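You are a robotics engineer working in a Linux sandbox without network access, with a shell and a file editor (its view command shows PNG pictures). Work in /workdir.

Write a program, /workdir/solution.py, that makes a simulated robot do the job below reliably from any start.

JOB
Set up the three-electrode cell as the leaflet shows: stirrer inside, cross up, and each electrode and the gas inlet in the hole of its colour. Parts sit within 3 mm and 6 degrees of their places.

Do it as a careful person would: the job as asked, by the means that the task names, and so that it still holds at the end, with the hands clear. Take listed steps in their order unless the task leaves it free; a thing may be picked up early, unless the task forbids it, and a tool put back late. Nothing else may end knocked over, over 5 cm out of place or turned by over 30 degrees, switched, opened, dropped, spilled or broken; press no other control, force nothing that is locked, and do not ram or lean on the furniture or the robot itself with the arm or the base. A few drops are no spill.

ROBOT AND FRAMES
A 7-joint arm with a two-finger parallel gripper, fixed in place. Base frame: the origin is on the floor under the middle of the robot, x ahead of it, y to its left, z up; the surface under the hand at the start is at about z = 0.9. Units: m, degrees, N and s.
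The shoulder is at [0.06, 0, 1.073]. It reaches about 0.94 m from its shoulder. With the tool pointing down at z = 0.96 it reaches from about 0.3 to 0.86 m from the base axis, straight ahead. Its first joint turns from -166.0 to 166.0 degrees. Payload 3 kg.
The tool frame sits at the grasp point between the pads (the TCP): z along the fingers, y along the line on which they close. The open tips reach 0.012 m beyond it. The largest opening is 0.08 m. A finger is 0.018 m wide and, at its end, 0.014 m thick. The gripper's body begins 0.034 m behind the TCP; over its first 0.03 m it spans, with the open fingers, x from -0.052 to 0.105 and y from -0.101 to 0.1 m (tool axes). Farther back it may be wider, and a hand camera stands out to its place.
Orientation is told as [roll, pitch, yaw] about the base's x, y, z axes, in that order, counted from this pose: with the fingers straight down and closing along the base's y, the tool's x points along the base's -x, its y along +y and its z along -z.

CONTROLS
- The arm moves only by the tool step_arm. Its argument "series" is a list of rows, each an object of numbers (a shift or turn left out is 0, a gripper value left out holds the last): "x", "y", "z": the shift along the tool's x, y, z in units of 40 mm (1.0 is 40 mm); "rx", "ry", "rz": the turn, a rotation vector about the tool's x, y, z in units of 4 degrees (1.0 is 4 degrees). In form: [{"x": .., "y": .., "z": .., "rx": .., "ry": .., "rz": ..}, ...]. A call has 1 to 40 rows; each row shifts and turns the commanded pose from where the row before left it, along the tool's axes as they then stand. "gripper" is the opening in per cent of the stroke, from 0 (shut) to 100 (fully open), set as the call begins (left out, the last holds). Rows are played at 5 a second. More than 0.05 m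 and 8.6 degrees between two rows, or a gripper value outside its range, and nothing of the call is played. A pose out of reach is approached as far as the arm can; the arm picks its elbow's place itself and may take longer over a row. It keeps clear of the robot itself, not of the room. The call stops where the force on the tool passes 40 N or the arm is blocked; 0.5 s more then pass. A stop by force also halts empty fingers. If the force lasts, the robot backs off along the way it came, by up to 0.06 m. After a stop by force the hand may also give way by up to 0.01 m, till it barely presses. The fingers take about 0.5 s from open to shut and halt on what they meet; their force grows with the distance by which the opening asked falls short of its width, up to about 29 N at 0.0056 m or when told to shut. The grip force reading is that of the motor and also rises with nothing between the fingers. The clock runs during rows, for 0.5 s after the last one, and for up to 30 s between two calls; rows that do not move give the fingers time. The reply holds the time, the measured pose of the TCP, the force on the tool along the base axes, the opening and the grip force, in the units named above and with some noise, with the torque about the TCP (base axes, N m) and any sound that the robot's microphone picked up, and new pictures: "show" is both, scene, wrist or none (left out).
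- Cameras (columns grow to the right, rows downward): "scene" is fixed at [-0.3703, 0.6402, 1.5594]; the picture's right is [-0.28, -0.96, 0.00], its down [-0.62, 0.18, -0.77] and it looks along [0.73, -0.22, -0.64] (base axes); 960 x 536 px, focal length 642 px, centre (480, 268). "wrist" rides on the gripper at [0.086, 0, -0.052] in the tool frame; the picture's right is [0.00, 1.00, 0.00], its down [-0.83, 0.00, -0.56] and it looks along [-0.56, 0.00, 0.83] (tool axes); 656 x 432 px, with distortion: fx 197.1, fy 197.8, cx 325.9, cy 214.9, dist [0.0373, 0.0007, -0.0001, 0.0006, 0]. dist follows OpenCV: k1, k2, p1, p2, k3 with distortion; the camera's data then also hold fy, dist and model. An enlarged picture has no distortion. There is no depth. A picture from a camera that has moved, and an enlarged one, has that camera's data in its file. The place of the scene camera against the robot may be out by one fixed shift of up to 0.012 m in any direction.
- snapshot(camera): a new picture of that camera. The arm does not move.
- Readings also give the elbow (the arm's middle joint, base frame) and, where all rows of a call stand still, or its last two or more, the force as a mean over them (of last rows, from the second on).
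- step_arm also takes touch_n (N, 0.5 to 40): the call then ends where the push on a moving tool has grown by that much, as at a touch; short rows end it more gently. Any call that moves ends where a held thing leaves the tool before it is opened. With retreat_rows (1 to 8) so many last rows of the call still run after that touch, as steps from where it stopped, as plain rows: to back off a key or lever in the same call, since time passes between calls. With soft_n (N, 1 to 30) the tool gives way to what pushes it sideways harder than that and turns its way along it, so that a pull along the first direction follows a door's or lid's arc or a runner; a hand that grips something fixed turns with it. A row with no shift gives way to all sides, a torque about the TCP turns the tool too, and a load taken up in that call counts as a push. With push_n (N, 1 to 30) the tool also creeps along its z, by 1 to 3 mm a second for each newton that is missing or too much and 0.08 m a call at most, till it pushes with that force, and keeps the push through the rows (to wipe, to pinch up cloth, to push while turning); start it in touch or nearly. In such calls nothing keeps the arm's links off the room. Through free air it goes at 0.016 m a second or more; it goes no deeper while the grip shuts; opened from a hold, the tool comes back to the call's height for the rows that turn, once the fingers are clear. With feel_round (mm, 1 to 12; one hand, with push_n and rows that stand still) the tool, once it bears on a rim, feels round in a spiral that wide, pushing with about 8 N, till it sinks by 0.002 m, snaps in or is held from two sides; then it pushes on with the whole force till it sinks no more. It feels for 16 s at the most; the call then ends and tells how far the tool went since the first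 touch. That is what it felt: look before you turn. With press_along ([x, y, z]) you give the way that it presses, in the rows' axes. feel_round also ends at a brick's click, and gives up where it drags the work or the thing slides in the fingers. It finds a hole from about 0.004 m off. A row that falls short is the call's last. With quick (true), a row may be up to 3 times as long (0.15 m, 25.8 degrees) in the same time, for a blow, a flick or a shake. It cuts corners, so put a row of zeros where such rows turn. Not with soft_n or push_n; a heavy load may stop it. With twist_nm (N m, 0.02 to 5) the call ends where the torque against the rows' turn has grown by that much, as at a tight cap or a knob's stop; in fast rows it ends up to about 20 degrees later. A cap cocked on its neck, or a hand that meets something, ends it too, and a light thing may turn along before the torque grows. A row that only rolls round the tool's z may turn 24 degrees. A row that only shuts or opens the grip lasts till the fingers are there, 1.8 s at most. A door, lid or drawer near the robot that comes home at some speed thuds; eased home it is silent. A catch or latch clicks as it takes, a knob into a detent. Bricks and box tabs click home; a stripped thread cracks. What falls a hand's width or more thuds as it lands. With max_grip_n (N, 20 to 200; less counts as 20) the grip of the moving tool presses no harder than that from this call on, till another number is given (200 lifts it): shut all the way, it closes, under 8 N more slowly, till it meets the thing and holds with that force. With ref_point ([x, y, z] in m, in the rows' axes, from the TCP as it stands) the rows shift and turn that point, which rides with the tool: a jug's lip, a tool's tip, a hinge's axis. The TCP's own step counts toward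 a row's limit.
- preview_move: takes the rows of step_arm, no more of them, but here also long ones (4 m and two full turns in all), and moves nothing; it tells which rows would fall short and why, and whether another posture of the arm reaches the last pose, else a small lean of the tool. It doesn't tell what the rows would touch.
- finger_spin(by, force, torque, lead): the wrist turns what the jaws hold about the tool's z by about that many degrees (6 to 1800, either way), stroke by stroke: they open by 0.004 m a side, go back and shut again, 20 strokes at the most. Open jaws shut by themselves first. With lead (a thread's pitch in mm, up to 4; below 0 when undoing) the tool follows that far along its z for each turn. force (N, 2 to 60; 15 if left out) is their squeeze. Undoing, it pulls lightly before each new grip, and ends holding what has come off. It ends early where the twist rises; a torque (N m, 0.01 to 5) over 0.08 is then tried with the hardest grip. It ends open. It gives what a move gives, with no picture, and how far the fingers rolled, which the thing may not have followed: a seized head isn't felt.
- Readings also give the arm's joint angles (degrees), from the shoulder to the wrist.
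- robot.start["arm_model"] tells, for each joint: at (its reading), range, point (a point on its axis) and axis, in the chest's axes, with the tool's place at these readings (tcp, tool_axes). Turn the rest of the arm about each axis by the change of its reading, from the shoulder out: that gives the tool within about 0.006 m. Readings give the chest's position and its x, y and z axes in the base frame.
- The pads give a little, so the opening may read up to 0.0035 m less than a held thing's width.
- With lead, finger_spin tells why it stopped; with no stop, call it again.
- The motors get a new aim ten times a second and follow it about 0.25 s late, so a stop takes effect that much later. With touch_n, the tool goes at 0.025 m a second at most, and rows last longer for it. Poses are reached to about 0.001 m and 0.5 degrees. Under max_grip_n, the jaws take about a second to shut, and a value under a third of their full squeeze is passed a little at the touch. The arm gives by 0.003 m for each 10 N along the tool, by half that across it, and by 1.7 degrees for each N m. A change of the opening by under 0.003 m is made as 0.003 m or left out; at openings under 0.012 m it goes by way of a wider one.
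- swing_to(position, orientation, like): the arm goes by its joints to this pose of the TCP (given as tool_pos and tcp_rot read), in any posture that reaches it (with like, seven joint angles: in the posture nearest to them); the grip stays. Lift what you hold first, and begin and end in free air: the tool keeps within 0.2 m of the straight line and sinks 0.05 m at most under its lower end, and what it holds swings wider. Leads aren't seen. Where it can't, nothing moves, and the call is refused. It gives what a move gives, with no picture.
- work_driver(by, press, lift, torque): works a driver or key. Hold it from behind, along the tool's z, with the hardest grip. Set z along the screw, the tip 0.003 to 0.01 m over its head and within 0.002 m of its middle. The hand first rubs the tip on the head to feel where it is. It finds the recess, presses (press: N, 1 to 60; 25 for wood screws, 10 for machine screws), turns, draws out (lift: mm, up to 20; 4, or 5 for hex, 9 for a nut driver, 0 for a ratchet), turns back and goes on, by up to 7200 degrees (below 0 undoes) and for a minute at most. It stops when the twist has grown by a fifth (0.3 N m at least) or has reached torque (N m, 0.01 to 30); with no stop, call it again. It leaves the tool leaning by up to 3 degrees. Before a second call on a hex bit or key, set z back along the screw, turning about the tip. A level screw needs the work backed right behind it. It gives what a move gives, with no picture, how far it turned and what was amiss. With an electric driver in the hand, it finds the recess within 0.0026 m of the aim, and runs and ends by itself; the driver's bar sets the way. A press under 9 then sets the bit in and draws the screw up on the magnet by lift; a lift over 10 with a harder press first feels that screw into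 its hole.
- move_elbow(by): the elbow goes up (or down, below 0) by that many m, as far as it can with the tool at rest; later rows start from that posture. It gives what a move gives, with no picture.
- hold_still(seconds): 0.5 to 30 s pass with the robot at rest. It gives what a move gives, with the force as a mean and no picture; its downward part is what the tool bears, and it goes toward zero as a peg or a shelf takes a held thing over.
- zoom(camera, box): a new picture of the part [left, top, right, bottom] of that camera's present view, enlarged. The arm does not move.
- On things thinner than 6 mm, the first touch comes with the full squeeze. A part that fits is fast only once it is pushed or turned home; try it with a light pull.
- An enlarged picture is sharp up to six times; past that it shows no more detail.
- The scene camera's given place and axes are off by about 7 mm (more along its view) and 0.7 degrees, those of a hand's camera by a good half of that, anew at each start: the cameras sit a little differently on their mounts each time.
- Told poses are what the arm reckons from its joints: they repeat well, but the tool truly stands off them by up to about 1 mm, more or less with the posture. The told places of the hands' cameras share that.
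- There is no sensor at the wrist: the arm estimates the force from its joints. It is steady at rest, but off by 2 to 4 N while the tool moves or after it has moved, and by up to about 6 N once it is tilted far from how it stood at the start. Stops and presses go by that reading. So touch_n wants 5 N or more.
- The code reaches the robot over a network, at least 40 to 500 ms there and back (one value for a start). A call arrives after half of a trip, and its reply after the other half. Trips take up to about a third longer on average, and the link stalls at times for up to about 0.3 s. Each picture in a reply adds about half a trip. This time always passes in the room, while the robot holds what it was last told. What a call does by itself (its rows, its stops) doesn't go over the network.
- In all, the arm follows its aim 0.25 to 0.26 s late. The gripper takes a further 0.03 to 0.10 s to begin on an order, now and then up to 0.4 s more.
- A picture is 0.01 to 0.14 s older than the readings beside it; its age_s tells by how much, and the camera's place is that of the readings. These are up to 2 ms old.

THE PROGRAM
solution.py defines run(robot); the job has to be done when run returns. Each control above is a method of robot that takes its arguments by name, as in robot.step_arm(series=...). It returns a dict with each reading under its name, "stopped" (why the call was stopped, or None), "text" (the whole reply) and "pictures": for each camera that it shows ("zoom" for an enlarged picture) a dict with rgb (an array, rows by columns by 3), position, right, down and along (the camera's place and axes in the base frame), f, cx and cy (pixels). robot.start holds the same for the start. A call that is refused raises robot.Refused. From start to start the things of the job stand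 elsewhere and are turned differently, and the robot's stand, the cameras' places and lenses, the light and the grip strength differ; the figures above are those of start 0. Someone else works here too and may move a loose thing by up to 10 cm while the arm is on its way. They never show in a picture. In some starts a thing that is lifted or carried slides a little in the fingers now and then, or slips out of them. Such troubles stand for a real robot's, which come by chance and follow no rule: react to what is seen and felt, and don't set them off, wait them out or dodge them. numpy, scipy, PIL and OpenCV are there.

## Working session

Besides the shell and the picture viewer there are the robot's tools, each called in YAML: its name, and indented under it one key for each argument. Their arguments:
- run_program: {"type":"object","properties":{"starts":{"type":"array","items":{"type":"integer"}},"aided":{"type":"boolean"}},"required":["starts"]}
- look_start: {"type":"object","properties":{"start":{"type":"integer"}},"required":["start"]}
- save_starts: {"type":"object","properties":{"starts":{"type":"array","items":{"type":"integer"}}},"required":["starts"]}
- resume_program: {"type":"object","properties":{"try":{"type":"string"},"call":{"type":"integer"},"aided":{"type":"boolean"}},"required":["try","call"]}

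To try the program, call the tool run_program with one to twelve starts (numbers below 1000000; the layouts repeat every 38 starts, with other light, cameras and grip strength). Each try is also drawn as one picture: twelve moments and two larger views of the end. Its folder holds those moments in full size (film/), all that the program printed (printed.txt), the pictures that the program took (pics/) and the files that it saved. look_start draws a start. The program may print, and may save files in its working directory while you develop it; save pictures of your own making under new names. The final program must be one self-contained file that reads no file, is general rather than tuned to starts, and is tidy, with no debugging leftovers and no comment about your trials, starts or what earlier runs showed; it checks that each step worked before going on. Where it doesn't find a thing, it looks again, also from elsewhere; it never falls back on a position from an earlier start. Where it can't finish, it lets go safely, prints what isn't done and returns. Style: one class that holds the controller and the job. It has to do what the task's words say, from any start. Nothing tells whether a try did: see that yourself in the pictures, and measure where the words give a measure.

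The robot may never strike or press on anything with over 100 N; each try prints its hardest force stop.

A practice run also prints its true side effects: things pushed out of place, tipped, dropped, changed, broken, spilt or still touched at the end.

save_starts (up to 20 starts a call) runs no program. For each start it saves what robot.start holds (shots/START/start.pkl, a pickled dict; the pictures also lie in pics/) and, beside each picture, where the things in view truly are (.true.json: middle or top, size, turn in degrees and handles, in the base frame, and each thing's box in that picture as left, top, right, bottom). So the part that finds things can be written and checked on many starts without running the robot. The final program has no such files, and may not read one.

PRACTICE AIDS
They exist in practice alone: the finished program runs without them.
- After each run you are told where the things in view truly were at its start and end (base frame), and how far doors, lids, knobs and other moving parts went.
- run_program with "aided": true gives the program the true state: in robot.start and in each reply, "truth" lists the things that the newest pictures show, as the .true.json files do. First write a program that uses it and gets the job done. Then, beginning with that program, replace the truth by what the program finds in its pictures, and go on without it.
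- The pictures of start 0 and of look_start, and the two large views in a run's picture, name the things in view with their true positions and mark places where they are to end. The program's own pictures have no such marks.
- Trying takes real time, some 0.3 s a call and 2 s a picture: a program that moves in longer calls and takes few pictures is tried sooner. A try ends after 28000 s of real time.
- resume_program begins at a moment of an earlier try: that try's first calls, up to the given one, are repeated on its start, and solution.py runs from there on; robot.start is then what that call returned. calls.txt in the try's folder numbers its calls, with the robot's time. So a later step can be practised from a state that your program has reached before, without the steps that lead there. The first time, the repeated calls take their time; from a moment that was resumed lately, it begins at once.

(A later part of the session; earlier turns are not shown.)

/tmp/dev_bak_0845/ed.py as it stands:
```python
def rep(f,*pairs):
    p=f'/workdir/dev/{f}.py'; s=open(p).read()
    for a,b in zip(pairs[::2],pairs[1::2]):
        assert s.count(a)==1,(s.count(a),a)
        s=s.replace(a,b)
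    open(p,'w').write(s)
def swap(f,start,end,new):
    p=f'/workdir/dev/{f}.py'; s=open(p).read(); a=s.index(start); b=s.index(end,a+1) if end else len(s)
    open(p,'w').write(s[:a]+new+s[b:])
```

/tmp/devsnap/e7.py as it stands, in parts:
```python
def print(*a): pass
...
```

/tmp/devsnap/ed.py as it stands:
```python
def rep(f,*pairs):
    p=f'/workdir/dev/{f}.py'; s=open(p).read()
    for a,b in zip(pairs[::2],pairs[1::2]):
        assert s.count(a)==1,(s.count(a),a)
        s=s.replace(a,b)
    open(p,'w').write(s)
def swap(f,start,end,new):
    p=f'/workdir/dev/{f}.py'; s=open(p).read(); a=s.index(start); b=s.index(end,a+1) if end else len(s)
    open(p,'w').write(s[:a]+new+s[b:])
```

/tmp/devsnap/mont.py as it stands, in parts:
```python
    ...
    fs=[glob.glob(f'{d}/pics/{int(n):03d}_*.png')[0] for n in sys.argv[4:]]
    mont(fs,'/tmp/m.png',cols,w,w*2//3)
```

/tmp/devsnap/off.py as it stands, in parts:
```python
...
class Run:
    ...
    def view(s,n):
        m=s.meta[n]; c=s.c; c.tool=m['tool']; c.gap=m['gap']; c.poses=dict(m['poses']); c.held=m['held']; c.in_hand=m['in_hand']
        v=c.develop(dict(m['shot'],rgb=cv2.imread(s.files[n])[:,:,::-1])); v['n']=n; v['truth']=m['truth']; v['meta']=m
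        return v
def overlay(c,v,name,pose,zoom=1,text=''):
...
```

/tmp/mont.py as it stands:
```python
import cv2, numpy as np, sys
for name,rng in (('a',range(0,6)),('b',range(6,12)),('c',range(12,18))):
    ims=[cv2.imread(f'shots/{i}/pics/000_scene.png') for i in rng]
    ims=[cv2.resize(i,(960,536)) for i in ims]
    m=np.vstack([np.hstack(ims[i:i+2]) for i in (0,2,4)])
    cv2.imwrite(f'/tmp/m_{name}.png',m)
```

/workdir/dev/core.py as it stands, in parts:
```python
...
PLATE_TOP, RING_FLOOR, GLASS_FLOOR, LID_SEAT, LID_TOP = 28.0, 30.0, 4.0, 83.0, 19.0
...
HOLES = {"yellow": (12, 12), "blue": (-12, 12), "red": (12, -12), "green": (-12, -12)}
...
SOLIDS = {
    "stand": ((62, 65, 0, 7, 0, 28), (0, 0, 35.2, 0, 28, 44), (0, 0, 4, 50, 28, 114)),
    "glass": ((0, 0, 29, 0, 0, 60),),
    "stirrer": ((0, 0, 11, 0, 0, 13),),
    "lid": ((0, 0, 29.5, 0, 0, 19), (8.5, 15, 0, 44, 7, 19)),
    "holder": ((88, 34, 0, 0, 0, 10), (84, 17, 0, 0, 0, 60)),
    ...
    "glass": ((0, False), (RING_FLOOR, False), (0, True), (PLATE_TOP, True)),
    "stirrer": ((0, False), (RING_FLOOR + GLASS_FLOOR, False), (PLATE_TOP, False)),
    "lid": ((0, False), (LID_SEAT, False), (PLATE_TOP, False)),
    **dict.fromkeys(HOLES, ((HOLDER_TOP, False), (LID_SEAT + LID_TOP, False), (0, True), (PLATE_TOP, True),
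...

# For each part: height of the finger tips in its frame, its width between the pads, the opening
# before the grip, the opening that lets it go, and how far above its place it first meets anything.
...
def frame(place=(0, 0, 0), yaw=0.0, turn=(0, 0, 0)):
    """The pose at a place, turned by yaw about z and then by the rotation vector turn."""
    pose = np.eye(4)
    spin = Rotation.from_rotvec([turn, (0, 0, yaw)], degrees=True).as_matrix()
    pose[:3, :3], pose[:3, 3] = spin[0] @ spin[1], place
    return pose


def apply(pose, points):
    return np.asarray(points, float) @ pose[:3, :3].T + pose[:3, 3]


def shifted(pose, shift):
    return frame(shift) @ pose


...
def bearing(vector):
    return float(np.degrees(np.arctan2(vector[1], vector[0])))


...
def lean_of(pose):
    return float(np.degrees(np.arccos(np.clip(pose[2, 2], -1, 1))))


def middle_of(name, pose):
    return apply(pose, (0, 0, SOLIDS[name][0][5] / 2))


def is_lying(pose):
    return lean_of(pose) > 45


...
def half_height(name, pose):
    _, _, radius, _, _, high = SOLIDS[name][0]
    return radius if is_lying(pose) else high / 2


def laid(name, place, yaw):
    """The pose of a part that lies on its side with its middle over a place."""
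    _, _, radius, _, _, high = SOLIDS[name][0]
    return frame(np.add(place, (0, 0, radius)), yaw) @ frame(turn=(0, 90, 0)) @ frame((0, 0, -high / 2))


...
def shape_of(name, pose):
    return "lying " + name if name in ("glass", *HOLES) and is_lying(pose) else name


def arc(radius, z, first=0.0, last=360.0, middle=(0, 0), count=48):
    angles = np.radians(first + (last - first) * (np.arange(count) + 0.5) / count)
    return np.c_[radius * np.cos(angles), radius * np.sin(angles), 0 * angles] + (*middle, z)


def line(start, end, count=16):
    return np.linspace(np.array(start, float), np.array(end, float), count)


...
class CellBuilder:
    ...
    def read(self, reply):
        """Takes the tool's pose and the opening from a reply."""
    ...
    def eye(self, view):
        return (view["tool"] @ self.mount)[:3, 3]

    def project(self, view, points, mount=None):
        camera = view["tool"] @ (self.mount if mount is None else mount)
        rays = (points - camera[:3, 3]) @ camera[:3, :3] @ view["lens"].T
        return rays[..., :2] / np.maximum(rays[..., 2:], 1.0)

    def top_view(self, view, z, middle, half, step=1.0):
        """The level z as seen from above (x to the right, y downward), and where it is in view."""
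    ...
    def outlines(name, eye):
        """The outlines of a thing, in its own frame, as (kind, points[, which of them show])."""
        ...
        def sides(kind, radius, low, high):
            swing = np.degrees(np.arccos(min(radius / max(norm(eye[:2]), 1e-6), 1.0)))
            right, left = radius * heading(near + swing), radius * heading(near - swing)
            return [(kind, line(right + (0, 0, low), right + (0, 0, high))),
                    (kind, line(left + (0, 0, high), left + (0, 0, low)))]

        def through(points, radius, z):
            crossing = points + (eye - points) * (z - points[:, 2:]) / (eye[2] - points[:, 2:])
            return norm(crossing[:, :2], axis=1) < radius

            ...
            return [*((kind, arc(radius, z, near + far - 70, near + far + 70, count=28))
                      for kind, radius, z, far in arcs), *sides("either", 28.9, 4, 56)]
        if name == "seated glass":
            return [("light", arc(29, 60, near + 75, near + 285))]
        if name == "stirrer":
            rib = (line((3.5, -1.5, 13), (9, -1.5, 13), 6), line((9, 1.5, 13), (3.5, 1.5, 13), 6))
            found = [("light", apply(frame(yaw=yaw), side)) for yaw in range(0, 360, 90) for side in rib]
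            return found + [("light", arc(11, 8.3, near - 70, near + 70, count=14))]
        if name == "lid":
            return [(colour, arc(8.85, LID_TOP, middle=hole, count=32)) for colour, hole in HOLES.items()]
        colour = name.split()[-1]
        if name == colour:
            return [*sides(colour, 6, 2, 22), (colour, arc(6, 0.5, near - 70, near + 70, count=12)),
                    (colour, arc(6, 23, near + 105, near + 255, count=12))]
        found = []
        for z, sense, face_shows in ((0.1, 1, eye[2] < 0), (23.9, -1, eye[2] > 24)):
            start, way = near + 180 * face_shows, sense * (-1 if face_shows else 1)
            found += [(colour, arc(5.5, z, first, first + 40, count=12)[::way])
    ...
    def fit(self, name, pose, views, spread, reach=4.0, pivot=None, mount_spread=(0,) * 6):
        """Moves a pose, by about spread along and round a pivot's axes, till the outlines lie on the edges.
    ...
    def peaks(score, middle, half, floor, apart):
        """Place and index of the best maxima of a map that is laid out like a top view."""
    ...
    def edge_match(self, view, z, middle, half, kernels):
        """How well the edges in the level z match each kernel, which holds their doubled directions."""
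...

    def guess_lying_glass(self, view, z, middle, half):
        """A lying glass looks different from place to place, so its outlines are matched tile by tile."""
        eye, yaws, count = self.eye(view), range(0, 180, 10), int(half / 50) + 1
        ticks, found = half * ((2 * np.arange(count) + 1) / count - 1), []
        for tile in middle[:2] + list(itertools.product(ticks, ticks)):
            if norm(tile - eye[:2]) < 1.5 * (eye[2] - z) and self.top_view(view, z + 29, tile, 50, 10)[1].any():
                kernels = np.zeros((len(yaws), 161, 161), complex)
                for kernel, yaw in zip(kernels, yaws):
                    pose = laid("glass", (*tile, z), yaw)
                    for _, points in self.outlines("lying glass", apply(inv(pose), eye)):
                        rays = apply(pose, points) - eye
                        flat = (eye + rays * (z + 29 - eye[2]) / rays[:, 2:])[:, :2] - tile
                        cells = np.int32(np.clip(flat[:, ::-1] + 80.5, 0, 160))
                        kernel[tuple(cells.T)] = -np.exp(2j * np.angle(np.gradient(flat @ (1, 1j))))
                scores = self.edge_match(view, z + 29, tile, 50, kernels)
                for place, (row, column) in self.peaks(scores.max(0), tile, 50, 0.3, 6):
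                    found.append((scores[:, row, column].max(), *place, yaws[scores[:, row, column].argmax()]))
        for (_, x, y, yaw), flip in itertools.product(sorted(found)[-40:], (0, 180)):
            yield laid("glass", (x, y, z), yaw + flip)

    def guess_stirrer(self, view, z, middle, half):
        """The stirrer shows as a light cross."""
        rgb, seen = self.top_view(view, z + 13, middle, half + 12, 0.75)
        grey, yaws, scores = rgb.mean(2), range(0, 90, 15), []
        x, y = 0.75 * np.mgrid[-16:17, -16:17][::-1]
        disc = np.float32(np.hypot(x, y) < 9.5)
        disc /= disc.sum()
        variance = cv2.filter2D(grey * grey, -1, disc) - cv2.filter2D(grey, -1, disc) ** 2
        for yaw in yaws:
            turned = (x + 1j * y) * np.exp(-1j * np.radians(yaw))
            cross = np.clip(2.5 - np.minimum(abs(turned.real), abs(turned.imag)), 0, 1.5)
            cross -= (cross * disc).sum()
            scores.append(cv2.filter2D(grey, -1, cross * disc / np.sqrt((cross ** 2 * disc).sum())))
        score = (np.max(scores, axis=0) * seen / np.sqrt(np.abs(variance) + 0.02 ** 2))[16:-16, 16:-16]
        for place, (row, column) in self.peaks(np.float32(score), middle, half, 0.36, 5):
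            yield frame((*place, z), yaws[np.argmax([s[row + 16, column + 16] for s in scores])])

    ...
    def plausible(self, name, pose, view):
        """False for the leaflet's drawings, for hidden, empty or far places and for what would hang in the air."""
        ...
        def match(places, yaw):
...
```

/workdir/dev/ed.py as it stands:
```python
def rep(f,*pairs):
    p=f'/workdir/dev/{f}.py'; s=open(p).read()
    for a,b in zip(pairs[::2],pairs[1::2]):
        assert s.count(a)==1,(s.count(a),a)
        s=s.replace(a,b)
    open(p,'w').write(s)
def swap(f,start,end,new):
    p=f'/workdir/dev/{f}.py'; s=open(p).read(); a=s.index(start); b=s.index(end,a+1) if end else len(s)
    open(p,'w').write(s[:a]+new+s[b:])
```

run_program:
  starts: [1040,1041,1042,1043,1044,1045,1046,1047,1048,1049,1050,1051]
  aided: true

```text
start 1040: the program ran to its end; ended at 174 s after 87 calls; force stops 0; side effects: none; picture: runs/067_start1040/film.png
truly, at the start (base frame, m): cell stand middle [0.269, 0.663, 0.957], turned 140.0 degrees; glass cell middle [0.448, 0.664, 0.93], turned 98.0 degrees; stirrer disc middle [0.33, 0.801, 0.907], turned 125.0 degrees; cell lid middle [0.108, 0.722, 0.909], turned -109.0 degrees; reference electrode middle [0.35, 0.527, 0.953], turned -17.0 degrees; working electrode middle [0.388, 0.515, 0.953], turned -17.0 degrees; gas inlet middle [0.426, 0.503, 0.954], turned -17.0 degrees; counter electrode middle [0.464, 0.491, 0.953], turned -17.0 degrees; electrode holder middle [0.407, 0.509, 0.93], turned -17.0 degrees
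truly, at the end (base frame, m): cell stand middle [0.269, 0.663, 0.957], turned 140.0 degrees; glass cell middle [0.273, 0.669, 0.96], turned 108.0 degrees; stirrer disc middle [0.496, 0.732, 0.907], turned 144.0 degrees; cell lid middle [0.108, 0.722, 0.909], turned -109.0 degrees; reference electrode middle [0.35, 0.527, 0.953], turned -17.0 degrees; working electrode middle [0.388, 0.515, 0.953], turned -17.0 degrees; gas inlet middle [0.426, 0.503, 0.954], turned -17.0 degrees; counter electrode middle [0.464, 0.491, 0.953], turned -17.0 degrees; electrode holder middle [0.407, 0.509, 0.93], turned -17.0 degrees
Trouble: test drop.
TRUE [0.496, 0.732, 0.907] 144.0 0
cpu 20 t 170 calls 87

start 1041: the program ran to its end; ended at 199 s after 108 calls; force stops 0; side effects: none; picture: runs/067_start1041/film.png
truly, at the start (base frame, m): cell stand middle [0.368, 0.429, 0.957], turned -141.0 degrees; glass cell middle [0.247, 0.502, 0.93], turned -36.0 degrees; stirrer disc middle [0.177, 0.419, 0.907], turned -102.0 degrees; cell lid middle [0.161, 0.622, 0.915], turned -65.0 degrees; reference electrode middle [0.433, 0.311, 0.953], turned -56.0 degrees; working electrode middle [0.455, 0.278, 0.953], turned -56.0 degrees; gas inlet middle [0.478, 0.245, 0.954], turned -56.0 degrees; counter electrode middle [0.5, 0.212, 0.953], turned -56.0 degrees; electrode holder middle [0.466, 0.262, 0.93], turned -56.0 degrees
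truly, at the end (base frame, m): cell stand middle [0.368, 0.429, 0.957], turned -141.0 degrees; glass cell middle [0.363, 0.435, 0.96], turned -18.0 degrees; stirrer disc middle [0.207, 0.441, 0.907], turned -73.0 degrees; cell lid middle [0.161, 0.622, 0.915], turned -65.0 degrees; reference electrode middle [0.433, 0.311, 0.953], turned -56.0 degrees; working electrode middle [0.455, 0.278, 0.953], turned -56.0 degrees; gas inlet middle [0.478, 0.245, 0.954], turned -56.0 degrees; counter electrode middle [0.5, 0.212, 0.953], turned -56.0 degrees; electrode holder middle [0.466, 0.262, 0.93], turned -56.0 degrees; electrode cell leaflet middle [0.536, 0.607, 1.033], turned -45.0 degrees; lid rest middle [0.175, 0.655, 0.903], turned -67.0 degrees
Trouble: the glass slipped out of the fingers.
Trouble: test drop.
TRUE [0.207, 0.441, 0.907] -73.0 0
cpu 69 t 198 calls 108

start 1042: the program ran to its end; ended at 128 s after 89 calls; force stops 0; side effects: none; picture: runs/067_start1042/film.png
truly, at the start (base frame, m): cell stand middle [0.443, 0.44, 0.957], turned 109.0 degrees; glass cell middle [0.339, 0.551, 0.93], turned 11.0 degrees; stirrer disc middle [0.226, 0.526, 0.907], turned -34.0 degrees; cell lid middle [0.268, 0.743, 0.909], turned -104.0 degrees; reference electrode middle [0.527, 0.284, 0.953], turned -33.0 degrees; working electrode middle [0.561, 0.263, 0.953], turned -33.0 degrees; gas inlet middle [0.594, 0.241, 0.954], turned -33.0 degrees; counter electrode middle [0.628, 0.22, 0.953], turned -33.0 degrees; electrode holder middle [0.578, 0.252, 0.93], turned -33.0 degrees; electrode cell leaflet middle [0.587, 0.582, 1.033], turned -46.0 degrees
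truly, at the end (base frame, m): cell stand middle [0.443, 0.44, 0.957], turned 109.0 degrees; glass cell middle [0.449, 0.442, 0.96], turned -5.0 degrees; stirrer disc middle [0.284, 0.482, 0.907], turned -16.0 degrees; cell lid middle [0.268, 0.743, 0.909], turned -104.0 degrees; reference electrode middle [0.527, 0.284, 0.953], turned -33.0 degrees; working electrode middle [0.561, 0.263, 0.953], turned -33.0 degrees; gas inlet middle [0.594, 0.241, 0.954], turned -33.0 degrees; counter electrode middle [0.628, 0.22, 0.953], turned -33.0 degrees; electrode cell leaflet middle [0.587, 0.582, 1.033], turned -46.0 degrees; electrode holder middle [0.578, 0.252, 0.93], turned -33.0 degrees; lid rest middle [0.278, 0.66, 0.903], turned -45.0 degrees
Trouble: test drop.
TRUE [0.284, 0.482, 0.907] -16.0 0
cpu 18 t 128 calls 89

start 1043: the program ran to its end; ended at 148 s after 97 calls; force stops 0; side effects: none; picture: runs/067_start1043/film.png
truly, at the start (base frame, m): cell stand middle [0.397, 0.519, 0.957], turned 23.0 degrees; glass cell middle [0.296, 0.686, 0.93], turned -42.0 degrees; stirrer disc middle [0.139, 0.569, 0.907], turned -48.0 degrees; cell lid middle [0.229, 0.61, 0.909], turned -25.0 degrees; reference electrode middle [0.445, 0.377, 0.953], turned -45.0 degrees; working electrode middle [0.474, 0.348, 0.953], turned -45.0 degrees; gas inlet middle [0.502, 0.32, 0.954], turned -45.0 degrees; counter electrode middle [0.53, 0.292, 0.953], turned -45.0 degrees; electrode holder middle [0.488, 0.334, 0.93], turned -45.0 degrees
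truly, at the end (base frame, m): cell stand middle [0.397, 0.519, 0.957], turned 23.0 degrees; stirrer disc middle [0.198, 0.53, 0.907], turned 84.0 degrees; cell lid middle [0.229, 0.61, 0.909], turned -25.0 degrees; lid rest middle [0.243, 0.766, 0.903], turned -45.0 degrees; electrode holder middle [0.488, 0.334, 0.93], turned -45.0 degrees; electrode cell leaflet middle [0.586, 0.655, 1.033], turned -39.0 degrees
Trouble: test drop.
TRUE [0.198, 0.53, 0.907] 84.0 180
cpu 19 t 148 calls 97

start 1044: the program ran to its end; ended at 175 s after 89 calls; force stops 0; side effects: none; picture: runs/067_start1044/film.png
truly, at the start (base frame, m): cell stand middle [0.275, 0.441, 0.957], turned 149.0 degrees; glass cell middle [0.34, 0.616, 0.93], turned 121.0 degrees; stirrer disc middle [0.084, 0.754, 0.907], turned 110.0 degrees; cell lid middle [0.13, 0.489, 0.909], turned -30.0 degrees; reference electrode middle [0.45, 0.507, 0.953], turned -60.0 degrees; working electrode middle [0.47, 0.473, 0.953], turned -60.0 degrees; gas inlet middle [0.49, 0.438, 0.954], turned -60.0 degrees; counter electrode middle [0.509, 0.403, 0.953], turned -60.0 degrees; lid rest middle [0.172, 0.695, 0.903], turned -45.0 degrees
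truly, at the end (base frame, m): cell stand middle [0.275, 0.441, 0.957], turned 149.0 degrees; glass cell middle [0.279, 0.447, 0.96], turned 135.0 degrees; stirrer disc middle [0.142, 0.564, 0.907], turned 76.0 degrees; cell lid middle [0.13, 0.489, 0.909], turned -30.0 degrees; reference electrode middle [0.45, 0.507, 0.953], turned -60.0 degrees; working electrode middle [0.47, 0.473, 0.953], turned -60.0 degrees; gas inlet middle [0.49, 0.438, 0.954], turned -60.0 degrees; counter electrode middle [0.509, 0.403, 0.953], turned -60.0 degrees; lid rest middle [0.172, 0.695, 0.903], turned -45.0 degrees; electrode holder middle [0.48, 0.455, 0.93], turned -60.0 degrees
Trouble: test drop.
TRUE [0.142, 0.564, 0.907] 76.0 0
cpu 20 t 172 calls 89

start 1045: the program ran to its end; ended at 181 s after 98 calls; force stops 0; side effects: none; picture: runs/067_start1045/film.png
truly, at the start (base frame, m): cell stand middle [0.427, 0.494, 0.957], turned 40.0 degrees; glass cell middle [0.303, 0.616, 0.93], turned -60.0 degrees; stirrer disc middle [0.315, 0.407, 0.907], turned 91.0 degrees; cell lid middle [0.207, 0.529, 0.909], turned 97.0 degrees; reference electrode middle [0.477, 0.345, 0.953], turned -44.0 degrees; working electrode middle [0.506, 0.317, 0.953], turned -44.0 degrees; gas inlet middle [0.535, 0.289, 0.954], turned -44.0 degrees; counter electrode middle [0.563, 0.261, 0.953], turned -44.0 degrees; lid rest middle [0.243, 0.695, 0.903], turned -45.0 degrees
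truly, at the end (base frame, m): cell stand middle [0.427, 0.494, 0.957], turned 40.0 degrees; glass cell middle [0.432, 0.489, 0.96], turned -155.0 degrees; stirrer disc middle [0.353, 0.512, 0.937], turned -26.0 degrees; cell lid middle [0.207, 0.529, 0.909], turned 97.0 degrees; reference electrode middle [0.477, 0.345, 0.953], turned -44.0 degrees; working electrode middle [0.506, 0.317, 0.953], turned -44.0 degrees; gas inlet middle [0.535, 0.289, 0.954], turned -44.0 degrees; counter electrode middle [0.563, 0.261, 0.953], turned -44.0 degrees; lid rest middle [0.243, 0.695, 0.903], turned -45.0 degrees; electrode holder middle [0.52, 0.303, 0.93], turned -44.0 degrees; electrode cell leaflet middle [0.632, 0.619, 1.033], turned -48.0 degrees
Trouble: test drop.
TRUE [0.353, 0.512, 0.937] -26.0 180
cpu 20 t 180 calls 98

start 1046: the program ran to its end; ended at 169 s after 97 calls; force stops 0; side effects: none; picture: runs/067_start1046/film.png
truly, at the start (base frame, m): cell stand middle [0.25, 0.402, 0.957], turned 175.0 degrees; glass cell middle [0.183, 0.616, 0.93], turned 58.0 degrees; stirrer disc middle [0.003, 0.594, 0.907], turned 109.0 degrees; cell lid middle [0.129, 0.509, 0.909], turned 97.0 degrees; reference electrode middle [0.35, 0.509, 0.953], turned -45.0 degrees; working electrode middle [0.378, 0.481, 0.953], turned -45.0 degrees; gas inlet middle [0.406, 0.453, 0.954], turned -45.0 degrees; counter electrode middle [0.434, 0.425, 0.953], turned -45.0 degrees; electrode holder middle [0.392, 0.467, 0.93], turned -45.0 degrees
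truly, at the end (base frame, m): cell stand middle [0.25, 0.402, 0.957], turned 175.0 degrees; stirrer disc middle [0.091, 0.48, 0.911], turned 92.0 degrees; cell lid middle [0.129, 0.509, 0.909], turned 97.0 degrees; reference electrode middle [0.35, 0.509, 0.953], turned -45.0 degrees; working electrode middle [0.378, 0.481, 0.953], turned -45.0 degrees; gas inlet middle [0.406, 0.453, 0.954], turned -45.0 degrees; counter electrode middle [0.434, 0.425, 0.953], turned -45.0 degrees; electrode holder middle [0.392, 0.467, 0.93], turned -45.0 degrees; lid rest middle [0.101, 0.766, 0.903], turned -45.0 degrees; electrode cell leaflet middle [0.471, 0.665, 1.033], turned -59.0 degrees
Trouble: test drop.
TRUE [0.091, 0.48, 0.911] 92.0 90
cpu 18 t 168 calls 97

start 1047: the program ran to its end; ended at 171 s after 90 calls; force stops 0; side effects: none; picture: runs/067_start1047/film.png
truly, at the start (base frame, m): cell stand middle [0.416, 0.329, 0.957], turned 34.0 degrees; glass cell middle [0.136, 0.538, 0.93], turned 76.0 degrees; stirrer disc middle [0.319, 0.654, 0.907], turned 152.0 degrees; cell lid middle [0.344, 0.531, 0.909], turned 141.0 degrees; reference electrode middle [0.542, 0.416, 0.953], turned -40.0 degrees; working electrode middle [0.572, 0.39, 0.953], turned -40.0 degrees; gas inlet middle [0.603, 0.365, 0.954], turned -40.0 degrees; counter electrode middle [0.633, 0.339, 0.953], turned -40.0 degrees; lid rest middle [0.207, 0.73, 0.903], turned -45.0 degrees
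truly, at the end (base frame, m): cell stand middle [0.416, 0.329, 0.957], turned 34.0 degrees; glass cell middle [0.42, 0.323, 0.96], turned -35.0 degrees; stirrer disc middle [0.281, 0.538, 0.907], turned 0.0 degrees; cell lid middle [0.344, 0.531, 0.909], turned 141.0 degrees; reference electrode middle [0.542, 0.416, 0.953], turned -40.0 degrees; working electrode middle [0.572, 0.39, 0.953], turned -40.0 degrees; gas inlet middle [0.603, 0.365, 0.954], turned -40.0 degrees; counter electrode middle [0.633, 0.339, 0.953], turned -40.0 degrees; electrode holder middle [0.587, 0.378, 0.93], turned -40.0 degrees; electrode cell leaflet middle [0.548, 0.66, 1.033], turned -44.0 degrees
Trouble: test drop.
TRUE [0.281, 0.538, 0.907] 0.0 0
cpu 18 t 169 calls 90

start 1048: the program ran to its end; ended at 165 s after 95 calls; force stops 0; side effects: none; picture: runs/067_start1048/film.png
truly, at the start (base frame, m): cell stand middle [0.302, 0.502, 0.957], turned 25.0 degrees; glass cell middle [0.417, 0.302, 0.93], turned 30.0 degrees; stirrer disc middle [0.399, 0.428, 0.907], turned 168.0 degrees; cell lid middle [0.393, 0.806, 0.912], turned -64.0 degrees; reference electrode middle [0.469, 0.455, 0.953], turned -44.0 degrees; working electrode middle [0.498, 0.427, 0.953], turned -44.0 degrees; gas inlet middle [0.526, 0.4, 0.954], turned -44.0 degrees; counter electrode middle [0.555, 0.372, 0.953], turned -44.0 degrees
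truly, at the end (base frame, m): cell stand middle [0.302, 0.502, 0.957], turned 25.0 degrees; glass cell middle [0.306, 0.495, 0.96], turned 60.0 degrees; stirrer disc middle [0.37, 0.398, 0.911], turned -84.0 degrees; cell lid middle [0.393, 0.806, 0.912], turned -64.0 degrees; reference electrode middle [0.469, 0.455, 0.953], turned -44.0 degrees; working electrode middle [0.498, 0.427, 0.953], turned -44.0 degrees; gas inlet middle [0.526, 0.4, 0.954], turned -44.0 degrees; counter electrode middle [0.555, 0.372, 0.953], turned -44.0 degrees; electrode holder middle [0.512, 0.414, 0.93], turned -44.0 degrees; electrode cell leaflet middle [0.636, 0.534, 1.033], turned -46.0 degrees; lid rest middle [0.356, 0.715, 0.903], turned -33.0 degrees
Trouble: test drop.
TRUE [0.37, 0.398, 0.911] -84.0 90
cpu 22 t 164 calls 95

start 1049: the program ran to its end; ended at 132 s after 87 calls; force stops 0; side effects: none; picture: runs/067_start1049/film.png
truly, at the start (base frame, m): cell stand middle [0.423, 0.46, 0.957], turned 100.0 degrees; glass cell middle [0.366, 0.603, 0.93], turned -48.0 degrees; stirrer disc middle [0.157, 0.625, 0.907], turned -144.0 degrees; cell lid middle [0.24, 0.531, 0.909], turned -83.0 degrees; reference electrode middle [0.558, 0.381, 0.953], turned -80.0 degrees; working electrode middle [0.565, 0.341, 0.953], turned -80.0 degrees; gas inlet middle [0.572, 0.302, 0.954], turned -80.0 degrees; counter electrode middle [0.579, 0.263, 0.953], turned -80.0 degrees; lid rest middle [0.243, 0.695, 0.903], turned -45.0 degrees
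truly, at the end (base frame, m): cell stand middle [0.423, 0.46, 0.957], turned 100.0 degrees; glass cell middle [0.43, 0.462, 0.96], turned -73.0 degrees; stirrer disc middle [0.397, 0.65, 0.907], turned -107.0 degrees; cell lid middle [0.24, 0.531, 0.909], turned -83.0 degrees; reference electrode middle [0.558, 0.381, 0.953], turned -80.0 degrees; working electrode middle [0.565, 0.341, 0.953], turned -80.0 degrees; gas inlet middle [0.572, 0.302, 0.954], turned -80.0 degrees; counter electrode middle [0.579, 0.263, 0.953], turned -80.0 degrees; electrode holder middle [0.569, 0.322, 0.93], turned -80.0 degrees
Trouble: test drop.
TRUE [0.397, 0.65, 0.907] -107.0 0
cpu 19 t 132 calls 87

start 1050: the program ran to its end; ended at 143 s after 86 calls; force stops 0; side effects: none; picture: runs/067_start1050/film.png
truly, at the start (base frame, m): cell stand middle [0.267, 0.483, 0.957], turned -44.0 degrees; glass cell middle [0.086, 0.497, 0.93], turned 58.0 degrees; stirrer disc middle [0.207, 0.832, 0.913], turned -172.0 degrees; cell lid middle [0.195, 0.602, 0.909], turned -147.0 degrees; reference electrode middle [0.347, 0.381, 0.953], turned -49.0 degrees; working electrode middle [0.373, 0.35, 0.953], turned -49.0 degrees; gas inlet middle [0.399, 0.32, 0.954], turned -49.0 degrees; counter electrode middle [0.425, 0.29, 0.953], turned -49.0 degrees; electrode holder middle [0.386, 0.335, 0.93], turned -49.0 degrees
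truly, at the end (base frame, m): cell stand middle [0.267, 0.483, 0.957], turned -44.0 degrees; glass cell middle [0.262, 0.479, 0.96], turned 154.0 degrees; stirrer disc middle [0.223, 0.722, 0.907], turned -149.0 degrees; cell lid middle [0.195, 0.602, 0.909], turned -147.0 degrees; reference electrode middle [0.347, 0.381, 0.953], turned -49.0 degrees; working electrode middle [0.373, 0.35, 0.953], turned -49.0 degrees; gas inlet middle [0.399, 0.32, 0.954], turned -49.0 degrees; counter electrode middle [0.425, 0.29, 0.953], turned -49.0 degrees; electrode holder middle [0.386, 0.335, 0.93], turned -49.0 degrees
Trouble: the stirrer slipped out of the fingers.
TRUE [0.223, 0.722, 0.907] -149.0 0
cpu 21 t 142 calls 86

start 1051: the program ran to its end; ended at 152 s after 95 calls; force stops 0; side effects: none; picture: runs/067_start1051/film.png
truly, at the start (base frame, m): cell stand middle [0.541, 0.535, 0.957], turned 130.0 degrees; glass cell middle [0.384, 0.428, 0.93], turned -11.0 degrees; stirrer disc middle [0.352, 0.633, 0.907], turned 36.0 degrees; cell lid middle [0.307, 0.72, 0.915], turned -105.0 degrees; reference electrode middle [0.641, 0.389, 0.953], turned -52.0 degrees; working electrode middle [0.665, 0.358, 0.953], turned -52.0 degrees; gas inlet middle [0.69, 0.326, 0.954], turned -52.0 degrees; counter electrode middle [0.715, 0.295, 0.953], turned -52.0 degrees
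truly, at the end (base frame, m): cell stand middle [0.541, 0.535, 0.957], turned 130.0 degrees; glass cell middle [0.546, 0.54, 0.96], turned -1.0 degrees; stirrer disc middle [0.33, 0.617, 0.907], turned 28.0 degrees; cell lid middle [0.307, 0.72, 0.915], turned -105.0 degrees; reference electrode middle [0.641, 0.389, 0.953], turned -52.0 degrees; working electrode middle [0.665, 0.358, 0.953], turned -52.0 degrees; gas inlet middle [0.69, 0.326, 0.954], turned -52.0 degrees; counter electrode middle [0.715, 0.295, 0.953], turned -52.0 degrees; lid rest middle [0.279, 0.685, 0.903], turned -52.0 degrees; electrode cell leaflet middle [0.722, 0.629, 1.033], turned -45.0 degrees; electrode holder middle [0.678, 0.342, 0.93], turned -52.0 degrees
Trouble: test drop.
TRUE [0.33, 0.617, 0.907] 28.0 180
cpu 19 t 152 calls 95
```

```bash
cd /workdir/dev && cat mont.py; cat > t1.py <<'E'
exec(open('off.py').read())
ims=[]
for r in ('1043','1045','1046','1048','1051'):
    R=Run('067_start'+r); ns=list(R.meta); c=R.c
    t=R.meta[ns[-1]]['truth']['stirrer disc']; P=1000*np.array(t['centre']); row=[]
    for n in ns[-17:-1]:
        v=R.view(n); u=c.project(v,P); d=norm(c.eye(v)-P); s=v['lens'][0,0]*30/d; h,w=v['free'].shape
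        if 10<u[0]<w-10 and 10<u[1]<h-10:
            im=np.clip(v['rgb']*190,0,255).astype(np.uint8)[:,:,::-1].copy()
            im=cv2.resize(cv2.getRectSubPix(im,(int(2*s),int(2*s)),tuple(u)),(170,170),interpolation=cv2.INTER_CUBIC); cv2.putText(im,f'{r} {n}',(2,14),0,.5,(0,0,255),1); row.append(im)
    row=row[:3]+row[-4:]
    ims.append(np.hstack(row))
cv2.imwrite('/tmp/m.png',np.vstack(ims))
E
python3 t1.py
```

```text
import cv2, numpy as np, sys
def mont(files,out,cols=3,w=656,h=437):
    ims=[]
    for f in files:
        im=cv2.imread(f) if isinstance(f,str) else f
        s=min(w/im.shape[1],h/im.shape[0]); im=cv2.resize(im,None,fx=s,fy=s,interpolation=cv2.INTER_AREA if s<1 else cv2.INTER_CUBIC)
        c=np.zeros((h,w,3),np.uint8); c[:im.shape[0],:im.shape[1]]=im[:h,:w]
        if isinstance(f,str): cv2.putText(c,f.split('/')[-1][:-4],(4,14),0,0.5,(0,255,255),1)
        ims.append(c)
    while len(ims)%cols: ims.append(np.zeros((h,w,3),np.uint8))
    cv2.imwrite(out,np.vstack([np.hstack(ims[i:i+cols]) for i in range(0,len(ims),cols)]))
if __name__=='__main__':
    import glob
    d=sys.argv[1]; cols=int(sys.argv[2]); w=int(sys.argv[3])
    fs=[glob.glob(f'{d}/pics/{int(n):03d}_*.png')[0] for n in sys.argv[4:]]
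    mont(fs,'/tmp/m.png',cols,w,w*2//3)
```

View /tmp/m.png

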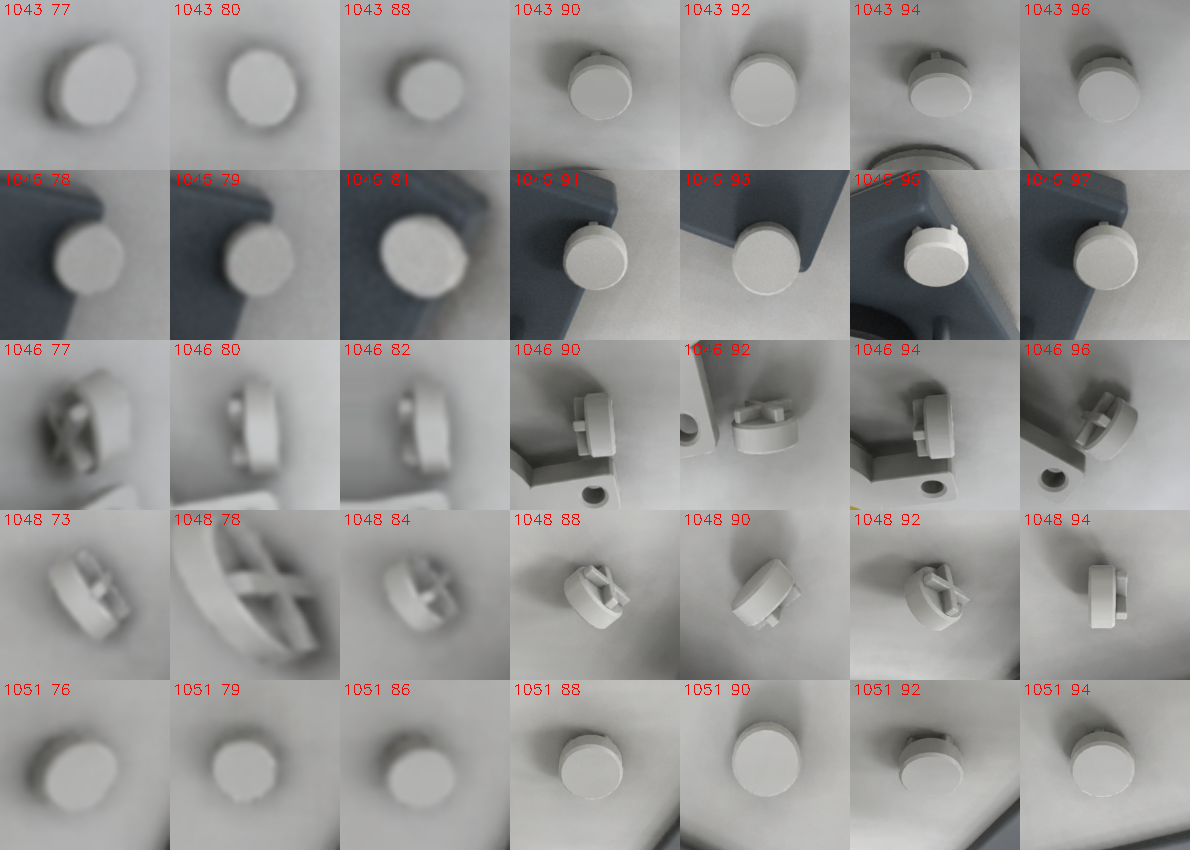

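```bash
cd /workdir/dev && python3 - <<'E'
from ed import *
rep('a_head',
'''    return radius if is_lying(pose) else high / 2
''','''    return radius if 45 < lean_of(pose) < 150 else high / 2
''',
'''def laid(name, place, yaw):
    """The pose of a part that lies on its side with its middle over a place."""
    _, _, radius, _, _, high = SOLIDS[name][0]
    return frame(np.add(place, (0, 0, radius)), yaw) @ frame(turn=(0, 90, 0)) @ frame((0, 0, -high / 2))
''','''def laid(name, place, yaw, lean=90.0, spin=0.0):
    """The pose of a part that lies with its middle over a place, its top leaning towards yaw."""
    attitude = frame(yaw=yaw) @ frame(turn=(0, lean, 0)) @ frame((0, 0, -SOLIDS[name][0][5] / 2), spin)
    return shifted(attitude, np.add(place, (0, 0, half_height(name, attitude))))
''',
'''    return "lying " + name if name in ("glass", *HOLES) and is_lying(pose) else name
''','''    return "lying " + name if name != "lid" and is_lying(pose) else name
''',
'''    "stirrer": ((0, False), (RING_FLOOR + GLASS_FLOOR, False), (PLATE_TOP, False)),
''','''    "stirrer": ((0, False), (RING_FLOOR + GLASS_FLOOR, False), (PLATE_TOP, False), (0, True), (PLATE_TOP, True)),
''',
'''# For each part: height of the finger tips''','''# How a fallen stirrer may lie, as (lean, spin): on its rim, on its rim and two ribs, or on its cross.
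TUMBLES = ((90, 0), (90, 45), (120, 45), (180, 0))

# For each part: height of the finger tips''')
rep('c_see',
'''        if name == "lid":
            return [(colour''','''        if name == "lying stirrer":
            spans = (85 + 95 * (eye[2] < 0), 85 + 40 * (eye[2] > 8.3))
            found = [("either", arc(radius, z, near - span, near + span, count=int(span / 6)))
                     for radius, z, span in zip((10.7, 11), (0.3, 8.1), spans)]
            for yaw, side in itertools.product(range(0, 360, 90), (-1.5, 1.5)):
                rib = apply(frame(yaw=yaw), line((3.5, side, 13), (9.5, side, 13), 4))
                found.append(("either", rib, ~through(rib, 11.5, 8.3) | (eye[2] > 8.3)))
            return found + [(kind, points[::4]) for kind, points in sides("either", 11, 2, 8)]
        if name == "lid":
            return [(colour''')
swap('c_see','    def guess_lying_glass','    def guess_stirrer','''    def match_lying(self, name, view, z, tile, half, attitudes):
        """Score and pose of the best matches of a lying part's outlines round the middle of a tile."""
        eye, radius = self.eye(view), SOLIDS[name][0][2]
        border = int(2.76 * radius)
        kernels = np.zeros((len(attitudes), 2 * border + 1, 2 * border + 1), complex)
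        for kernel, attitude in zip(kernels, attitudes):
            pose = laid(name, (*tile, z), *attitude)
            for _, points, *shows in self.outlines("lying " + name, apply(inv(pose), eye)):
                rays = apply(pose, points) - eye
                flat = (eye + rays * (z + radius - eye[2]) / rays[:, 2:])[:, :2] - tile
                cells = np.int32(np.clip(flat[:, ::-1] + border + 0.5, 0, 2 * border))
                directions = -np.exp(2j * np.angle(np.gradient(flat @ (1, 1j))))
                kernel[tuple(cells.T)] += directions * (shows[0] if shows else 1)
        scores = self.edge_match(view, z + radius, tile, half, kernels)
        for place, (row, column) in self.peaks(scores.max(0), tile, half, 0.3, radius / 4.8):
            best = scores[:, row, column].argmax()
            yield scores[best, row, column], laid(name, (*place, z), *attitudes[best])

    def guess_lying_glass(self, view, z, middle, half):
        """A lying glass looks different from place to place, so its outlines are matched tile by tile."""
        eye, count = self.eye(view), int(half / 50) + 1
        ticks, found = half * ((2 * np.arange(count) + 1) / count - 1), []
        for tile in middle[:2] + list(itertools.product(ticks, ticks)):
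            if norm(tile - eye[:2]) < 1.5 * (eye[2] - z) and self.top_view(view, z + 29, tile, 50, 10)[1].any():
                found += self.match_lying("glass", view, z, tile, 50, [(yaw,) for yaw in range(0, 180, 10)])
        for _, pose in sorted(found, key=lambda match: match[0])[-40:]:
            yield from (pose, pose @ frame((0, 0, 60), turn=(180, 0, 0)))

    def guess_lying_stirrer(self, view, z, middle, half):
        """A fallen stirrer shows as a roundish patch of edges, round which its outlines are matched."""
        x, y = np.mgrid[-18:19, -18:19][::-1]
        ring = np.exp(-(np.hypot(x, y) - 11) ** 2 / 18 + 2j * np.arctan2(y, x))
        score = self.edge_match(view, z + 9, middle, half, [ring])[0]
        attitudes = [(yaw, *tumble) for tumble in TUMBLES for yaw in range(0, 360, 15 if tumble[0] < 180 else 360)]
        tiles = [tile for tile, _ in self.peaks(score, middle, half, 0.15, 12)
                 if self.plausible("stirrer", laid("stirrer", (*tile, z), 0), view)]
        found = [match for tile in tiles[:6] for match in self.match_lying("stirrer", view, z, tile, 6, attitudes)]
        return [pose for _, pose in sorted(found, key=lambda match: match[0])[-8:]]

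''')
E
cat > t2.py <<'E'
exec(open('off.py').read())
ims=[]
for r in sys.argv[1:]:
    R=Run(r); ns=list(R.meta); c=R.c
    t=R.meta[ns[-1]]['truth']['stirrer disc']; P=1000*np.array(t['centre']); row=[]; z=c.bench+(28 if P[2]>925 else 0)
    k=4 if t['tilt']>20 else 0
    for n in ns[-13-k:-1]:
        v=R.view(n); u=c.project(v,P); d=norm(c.eye(v)-P); s=v['lens'][0,0]*30/d; h,w=v['free'].shape
        if 20<u[0]<w-20 and 20<u[1]<h-20:
            c.feet=[p[:2,3] for p in c.poses.values()]+[P[:2]]; c.handled={'stirrer','glass'}; c.poses.pop('stirrer',None)
            t0=time.time(); over=d>350
            G=c.guess_lying_stirrer(v,z,P+(3,2,0),300 if over else 30); t1=time.time()
            F=[c.fit('lying stirrer',g,[v],(6,6,1,10,10,10),3)[:2] for g in G]; F.sort(key=lambda f:-f[1])
            near=[f for f in F if norm(middle_of('stirrer',f[0])-P)<8]; far=[f for f in F if norm(middle_of('stirrer',f[0])-P)>=8]
            U=[c.fit('stirrer',g,[v],(6,6,0,0,0,10),3)[1] for g in c.guess_stirrer(v,z,P,20)]
            print(r[-4:],n,int(d),'tilt',t['tilt'],f'{t1-t0:.1f}s near',[(round(f[1],2),round(lean_of(f[0])),round(bearing(f[0][:3,2]))) for f in near[:3]],'far',[round(f[1],2) for f in far[:2]],'upright',round(max(U,default=0),2), (middle_of('stirrer',near[0][0])-P).round(1) if near else '')
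            zm=max(1,85/s); im=overlay(c,v,'lying stirrer',near[0][0] if near else None,zm)
            im=cv2.resize(cv2.getRectSubPix(im,(int(2*s*zm*.7),)*2,tuple((u+.5)*zm)),(170,170),interpolation=cv2.INTER_AREA); cv2.putText(im,f'{r[-4:]} {n}',(2,14),0,.5,(0,0,255),1); row.append(im)
    row=(row[:3]+row[-4:]+[row[0]*0]*7)[:7]
    ims.append(np.hstack(row))
cv2.imwrite('/tmp/m.png',np.vstack(ims))
E
python3 t2.py 067_start10{43,45,46,48,51}
```

```text
1043 77 460 tilt 180 1.5s near [(np.float64(0.63), 177, -53), (np.float64(0.63), 177, 16), (np.float64(0.62), 158, 126)] far [] upright 0 [-1.5  0.1 -0.4]
1043 80 427 tilt 180 1.5s near [(np.float64(0.94), 173, 45), (np.float64(0.92), 174, 40), (np.float64(0.92), 174, 40)] far [] upright 0 [-2.1  1.5 -0.4]
1043 88 457 tilt 180 1.3s near [(np.float64(0.7), 168, -164), (np.float64(0.7), 168, -165), (np.float64(0.7), 174, -154)] far [] upright 0 [-2.1 -0.1 -0.3]
1043 90 170 tilt 180 0.3s near [(np.float64(0.87), 174, -18), (np.float64(0.87), 174, -18), (np.float64(0.87), 174, -18)] far [np.float64(0.39)] upright 0 [-1.5  0.9 -0.7]
1043 92 150 tilt 180 0.8s near [(np.float64(0.9), 176, 167), (np.float64(0.9), 176, 167), (np.float64(0.85), 174, -42)] far [] upright 0 [-1.2  0.6  0.6]
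1043 94 150 tilt 180 0.7s near [(np.float64(0.46), 133, 71)] far [np.float64(0.56), np.float64(0.44)] upright 0 [-2.5 -4.5  4.8]
1043 96 170 tilt 180 0.3s near [(np.float64(0.71), 175, -52), (np.float64(0.46), 153, 119), (np.float64(0.45), 168, 4)] far [np.float64(0.48), np.float64(0.4)] upright 0 [-1.7  0.4 -0.7]
1045 78 414 tilt 180 0.7s near [(np.float64(0.87), 166, 87), (np.float64(0.87), 167, 87), (np.float64(0.85), 166, 87)] far [] upright 0 [-0.3  2.8 -2.1]
1045 79 414 tilt 180 0.7s near [(np.float64(0.9), 157, 91), (np.float64(0.87), 167, 99), (np.float64(0.85), 167, 99)] far [] upright 0 [-0.2  2.4  2.2]
1045 81 433 tilt 180 0.9s near [(np.float64(0.65), 145, 11), (np.float64(0.63), 145, 7), (np.float64(0.56), 163, 9)] far [] upright 0 [0.1 0.3 2.5]
1045 82 433 tilt 180 0.2s near [(np.float64(0.56), 146, 18), (np.float64(0.56), 146, 14), (np.float64(0.54), 162, 8)] far [] upright 0 [0.1 0.8 2.5]
1045 87 435 tilt 180 1.1s near [(np.float64(0.87), 173, 65), (np.float64(0.87), 173, 64), (np.float64(0.87), 173, 64)] far [] upright 0 [ 0.2  1.4 -2.2]
1045 89 435 tilt 180 0.9s near [(np.float64(0.83), 148, 58), (np.float64(0.83), 173, 63), (np.float64(0.83), 173, 63)] far [] upright 0 [-0.2  0.5  2.4]
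1045 91 169 tilt 180 0.4s near [(np.float64(0.92), 146, 63), (np.float64(0.92), 145, 63), (np.float64(0.92), 146, 63)] far [] upright 0 [-0.7 -0.6  3.8]
1045 93 150 tilt 180 0.7s near [(np.float64(0.88), 174, -17), (np.float64(0.88), 174, -18), (np.float64(0.88), 174, -17)] far [] upright 0 [-1.   0.1 -0.7]
1045 95 149 tilt 180 0.4s near [(np.float64(0.69), 126, 19), (np.float64(0.69), 126, 19), (np.float64(0.6), 134, 12)] far [] upright 0.34 [-0.3  0.6  1.7]
1045 97 170 tilt 180 0.3s near [(np.float64(0.94), 146, 53), (np.float64(0.94), 146, 63), (np.float64(0.9), 146, 65)] far [] upright 0 [-0.3 -0.6  3.5]
1046 77 456 tilt 90 1.1s near [(np.float64(0.51), 98, 16), (np.float64(0.5), 97, 13), (np.float64(0.38), 98, -1)] far [np.float64(0.57), np.float64(0.56)] upright 0.34 [ 6.8 -0.1  0.9]
1046 80 420 tilt 90 1.1s near [(np.float64(0.71), 94, -179), (np.float64(0.71), 175, -14), (np.float64(0.65), 94, 176)] far [np.float64(0.76), np.float64(0.76)] upright 0.34 [-3.8 -1.4  1. ]
1046 82 420 tilt 90 1.1s near [(np.float64(0.84), 93, -177), (np.float64(0.67), 95, -177), (np.float64(0.63), 179, -39)] far [np.float64(0.56), np.float64(0.47)] upright 0.42 [-4.6  5.6  1. ]
1046 88 440 tilt 90 1.1s near [(np.float64(0.65), 165, 133)] far [np.float64(0.5), np.float64(0.46)] upright 0.34 [-1.   0.3 -3.4]
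1046 90 169 tilt 90 0.9s near [] far [np.float64(0.65), np.float64(0.53)] upright 0.32 
1046 92 150 tilt 90 0.8s near [] far [np.float64(0.42), np.float64(0.35)] upright 0.34 
1046 94 149 tilt 90 0.7s near [(np.float64(0.68), 86, -2), (np.float64(0.35), 114, 113), (np.float64(0.33), 97, 168)] far [np.float64(0.62), np.float64(0.57)] upright 0 [ 0.6 -0.3  1.2]
1046 96 170 tilt 90 1.1s near [(np.float64(0.54), 155, 130)] far [np.float64(0.51), np.float64(0.45)] upright 0.21 [ 1.5 -2.4 -3.8]
1048 73 431 tilt 90 1.0s near [(np.float64(0.56), 165, -27), (np.float64(0.44), 167, -3)] far [np.float64(0.79), np.float64(0.79)] upright 0.45 [-1.8 -0.7 -4.3]
1048 78 519 tilt 90 0.9s near [(np.float64(0.65), 137, -33)] far [np.float64(0.57), np.float64(0.55)] upright 0.4 [ 0.2 -2.1  0.4]
1048 84 458 tilt 90 1.0s near [] far [np.float64(0.82), np.float64(0.81)] upright 0.47 
1048 88 169 tilt 90 0.7s near [(np.float64(0.57), 95, -178), (np.float64(0.54), 91, 4), (np.float64(0.49), 89, 5)] far [np.float64(0.55), np.float64(0.51)] upright 0.44 [-1.2  0.2  0.5]
1048 90 150 tilt 90 0.5s near [] far [np.float64(0.46), np.float64(0.42)] upright 0.23 
1048 92 150 tilt 90 0.9s near [(np.float64(0.41), 98, 175)] far [np.float64(0.53), np.float64(0.43)] upright 0.37 [-0.7 -2.8  0.9]
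1048 94 170 tilt 90 1.4s near [(np.float64(0.6), 92, -172), (np.float64(0.54), 169, 85), (np.float64(0.43), 167, -116)] far [np.float64(0.52), np.float64(0.5)] upright 0.44 [-1.2  0.5  0.1]
1051 76 499 tilt 180 0.5s near [(np.float64(0.83), 116, 108), (np.float64(0.73), 115, 105), (np.float64(0.73), 115, 106)] far [] upright 0 [1.9 2.9 4.4]
1051 79 460 tilt 180 0.4s near [(np.float64(0.77), 158, 50), (np.float64(0.77), 158, 50), (np.float64(0.63), 178, 22)] far [] upright 0 [ 4.6  1.4 -0.1]
1051 86 513 tilt 180 1.7s near [(np.float64(0.73), 112, 83), (np.float64(0.71), 113, 75), (np.float64(0.71), 113, 75)] far [np.float64(0.53), np.float64(0.38)] upright 0 [3.3 4.5 4.3]
1051 88 169 tilt 180 0.7s near [(np.float64(0.85), 174, -23), (np.float64(0.83), 174, -23), (np.float64(0.81), 174, -22)] far [np.float64(0.5), np.float64(0.5)] upright 0 [ 1.5 -0.4 -0.6]
1051 90 150 tilt 180 0.9s near [(np.float64(0.83), 174, -37), (np.float64(0.81), 174, -45), (np.float64(0.81), 174, -45)] far [] upright 0 [ 1.7 -1.3 -0.3]
1051 92 150 tilt 180 0.9s near [] far [np.float64(0.47), np.float64(0.47)] upright 0 
1051 94 169 tilt 180 0.7s near [(np.float64(0.78), 174, 4), (np.float64(0.78), 174, 3), (np.float64(0.76), 174, 2)] far [np.float64(0.5), np.float64(0.46)] upright 0 [ 1.4 -0.8 -0.1]
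```

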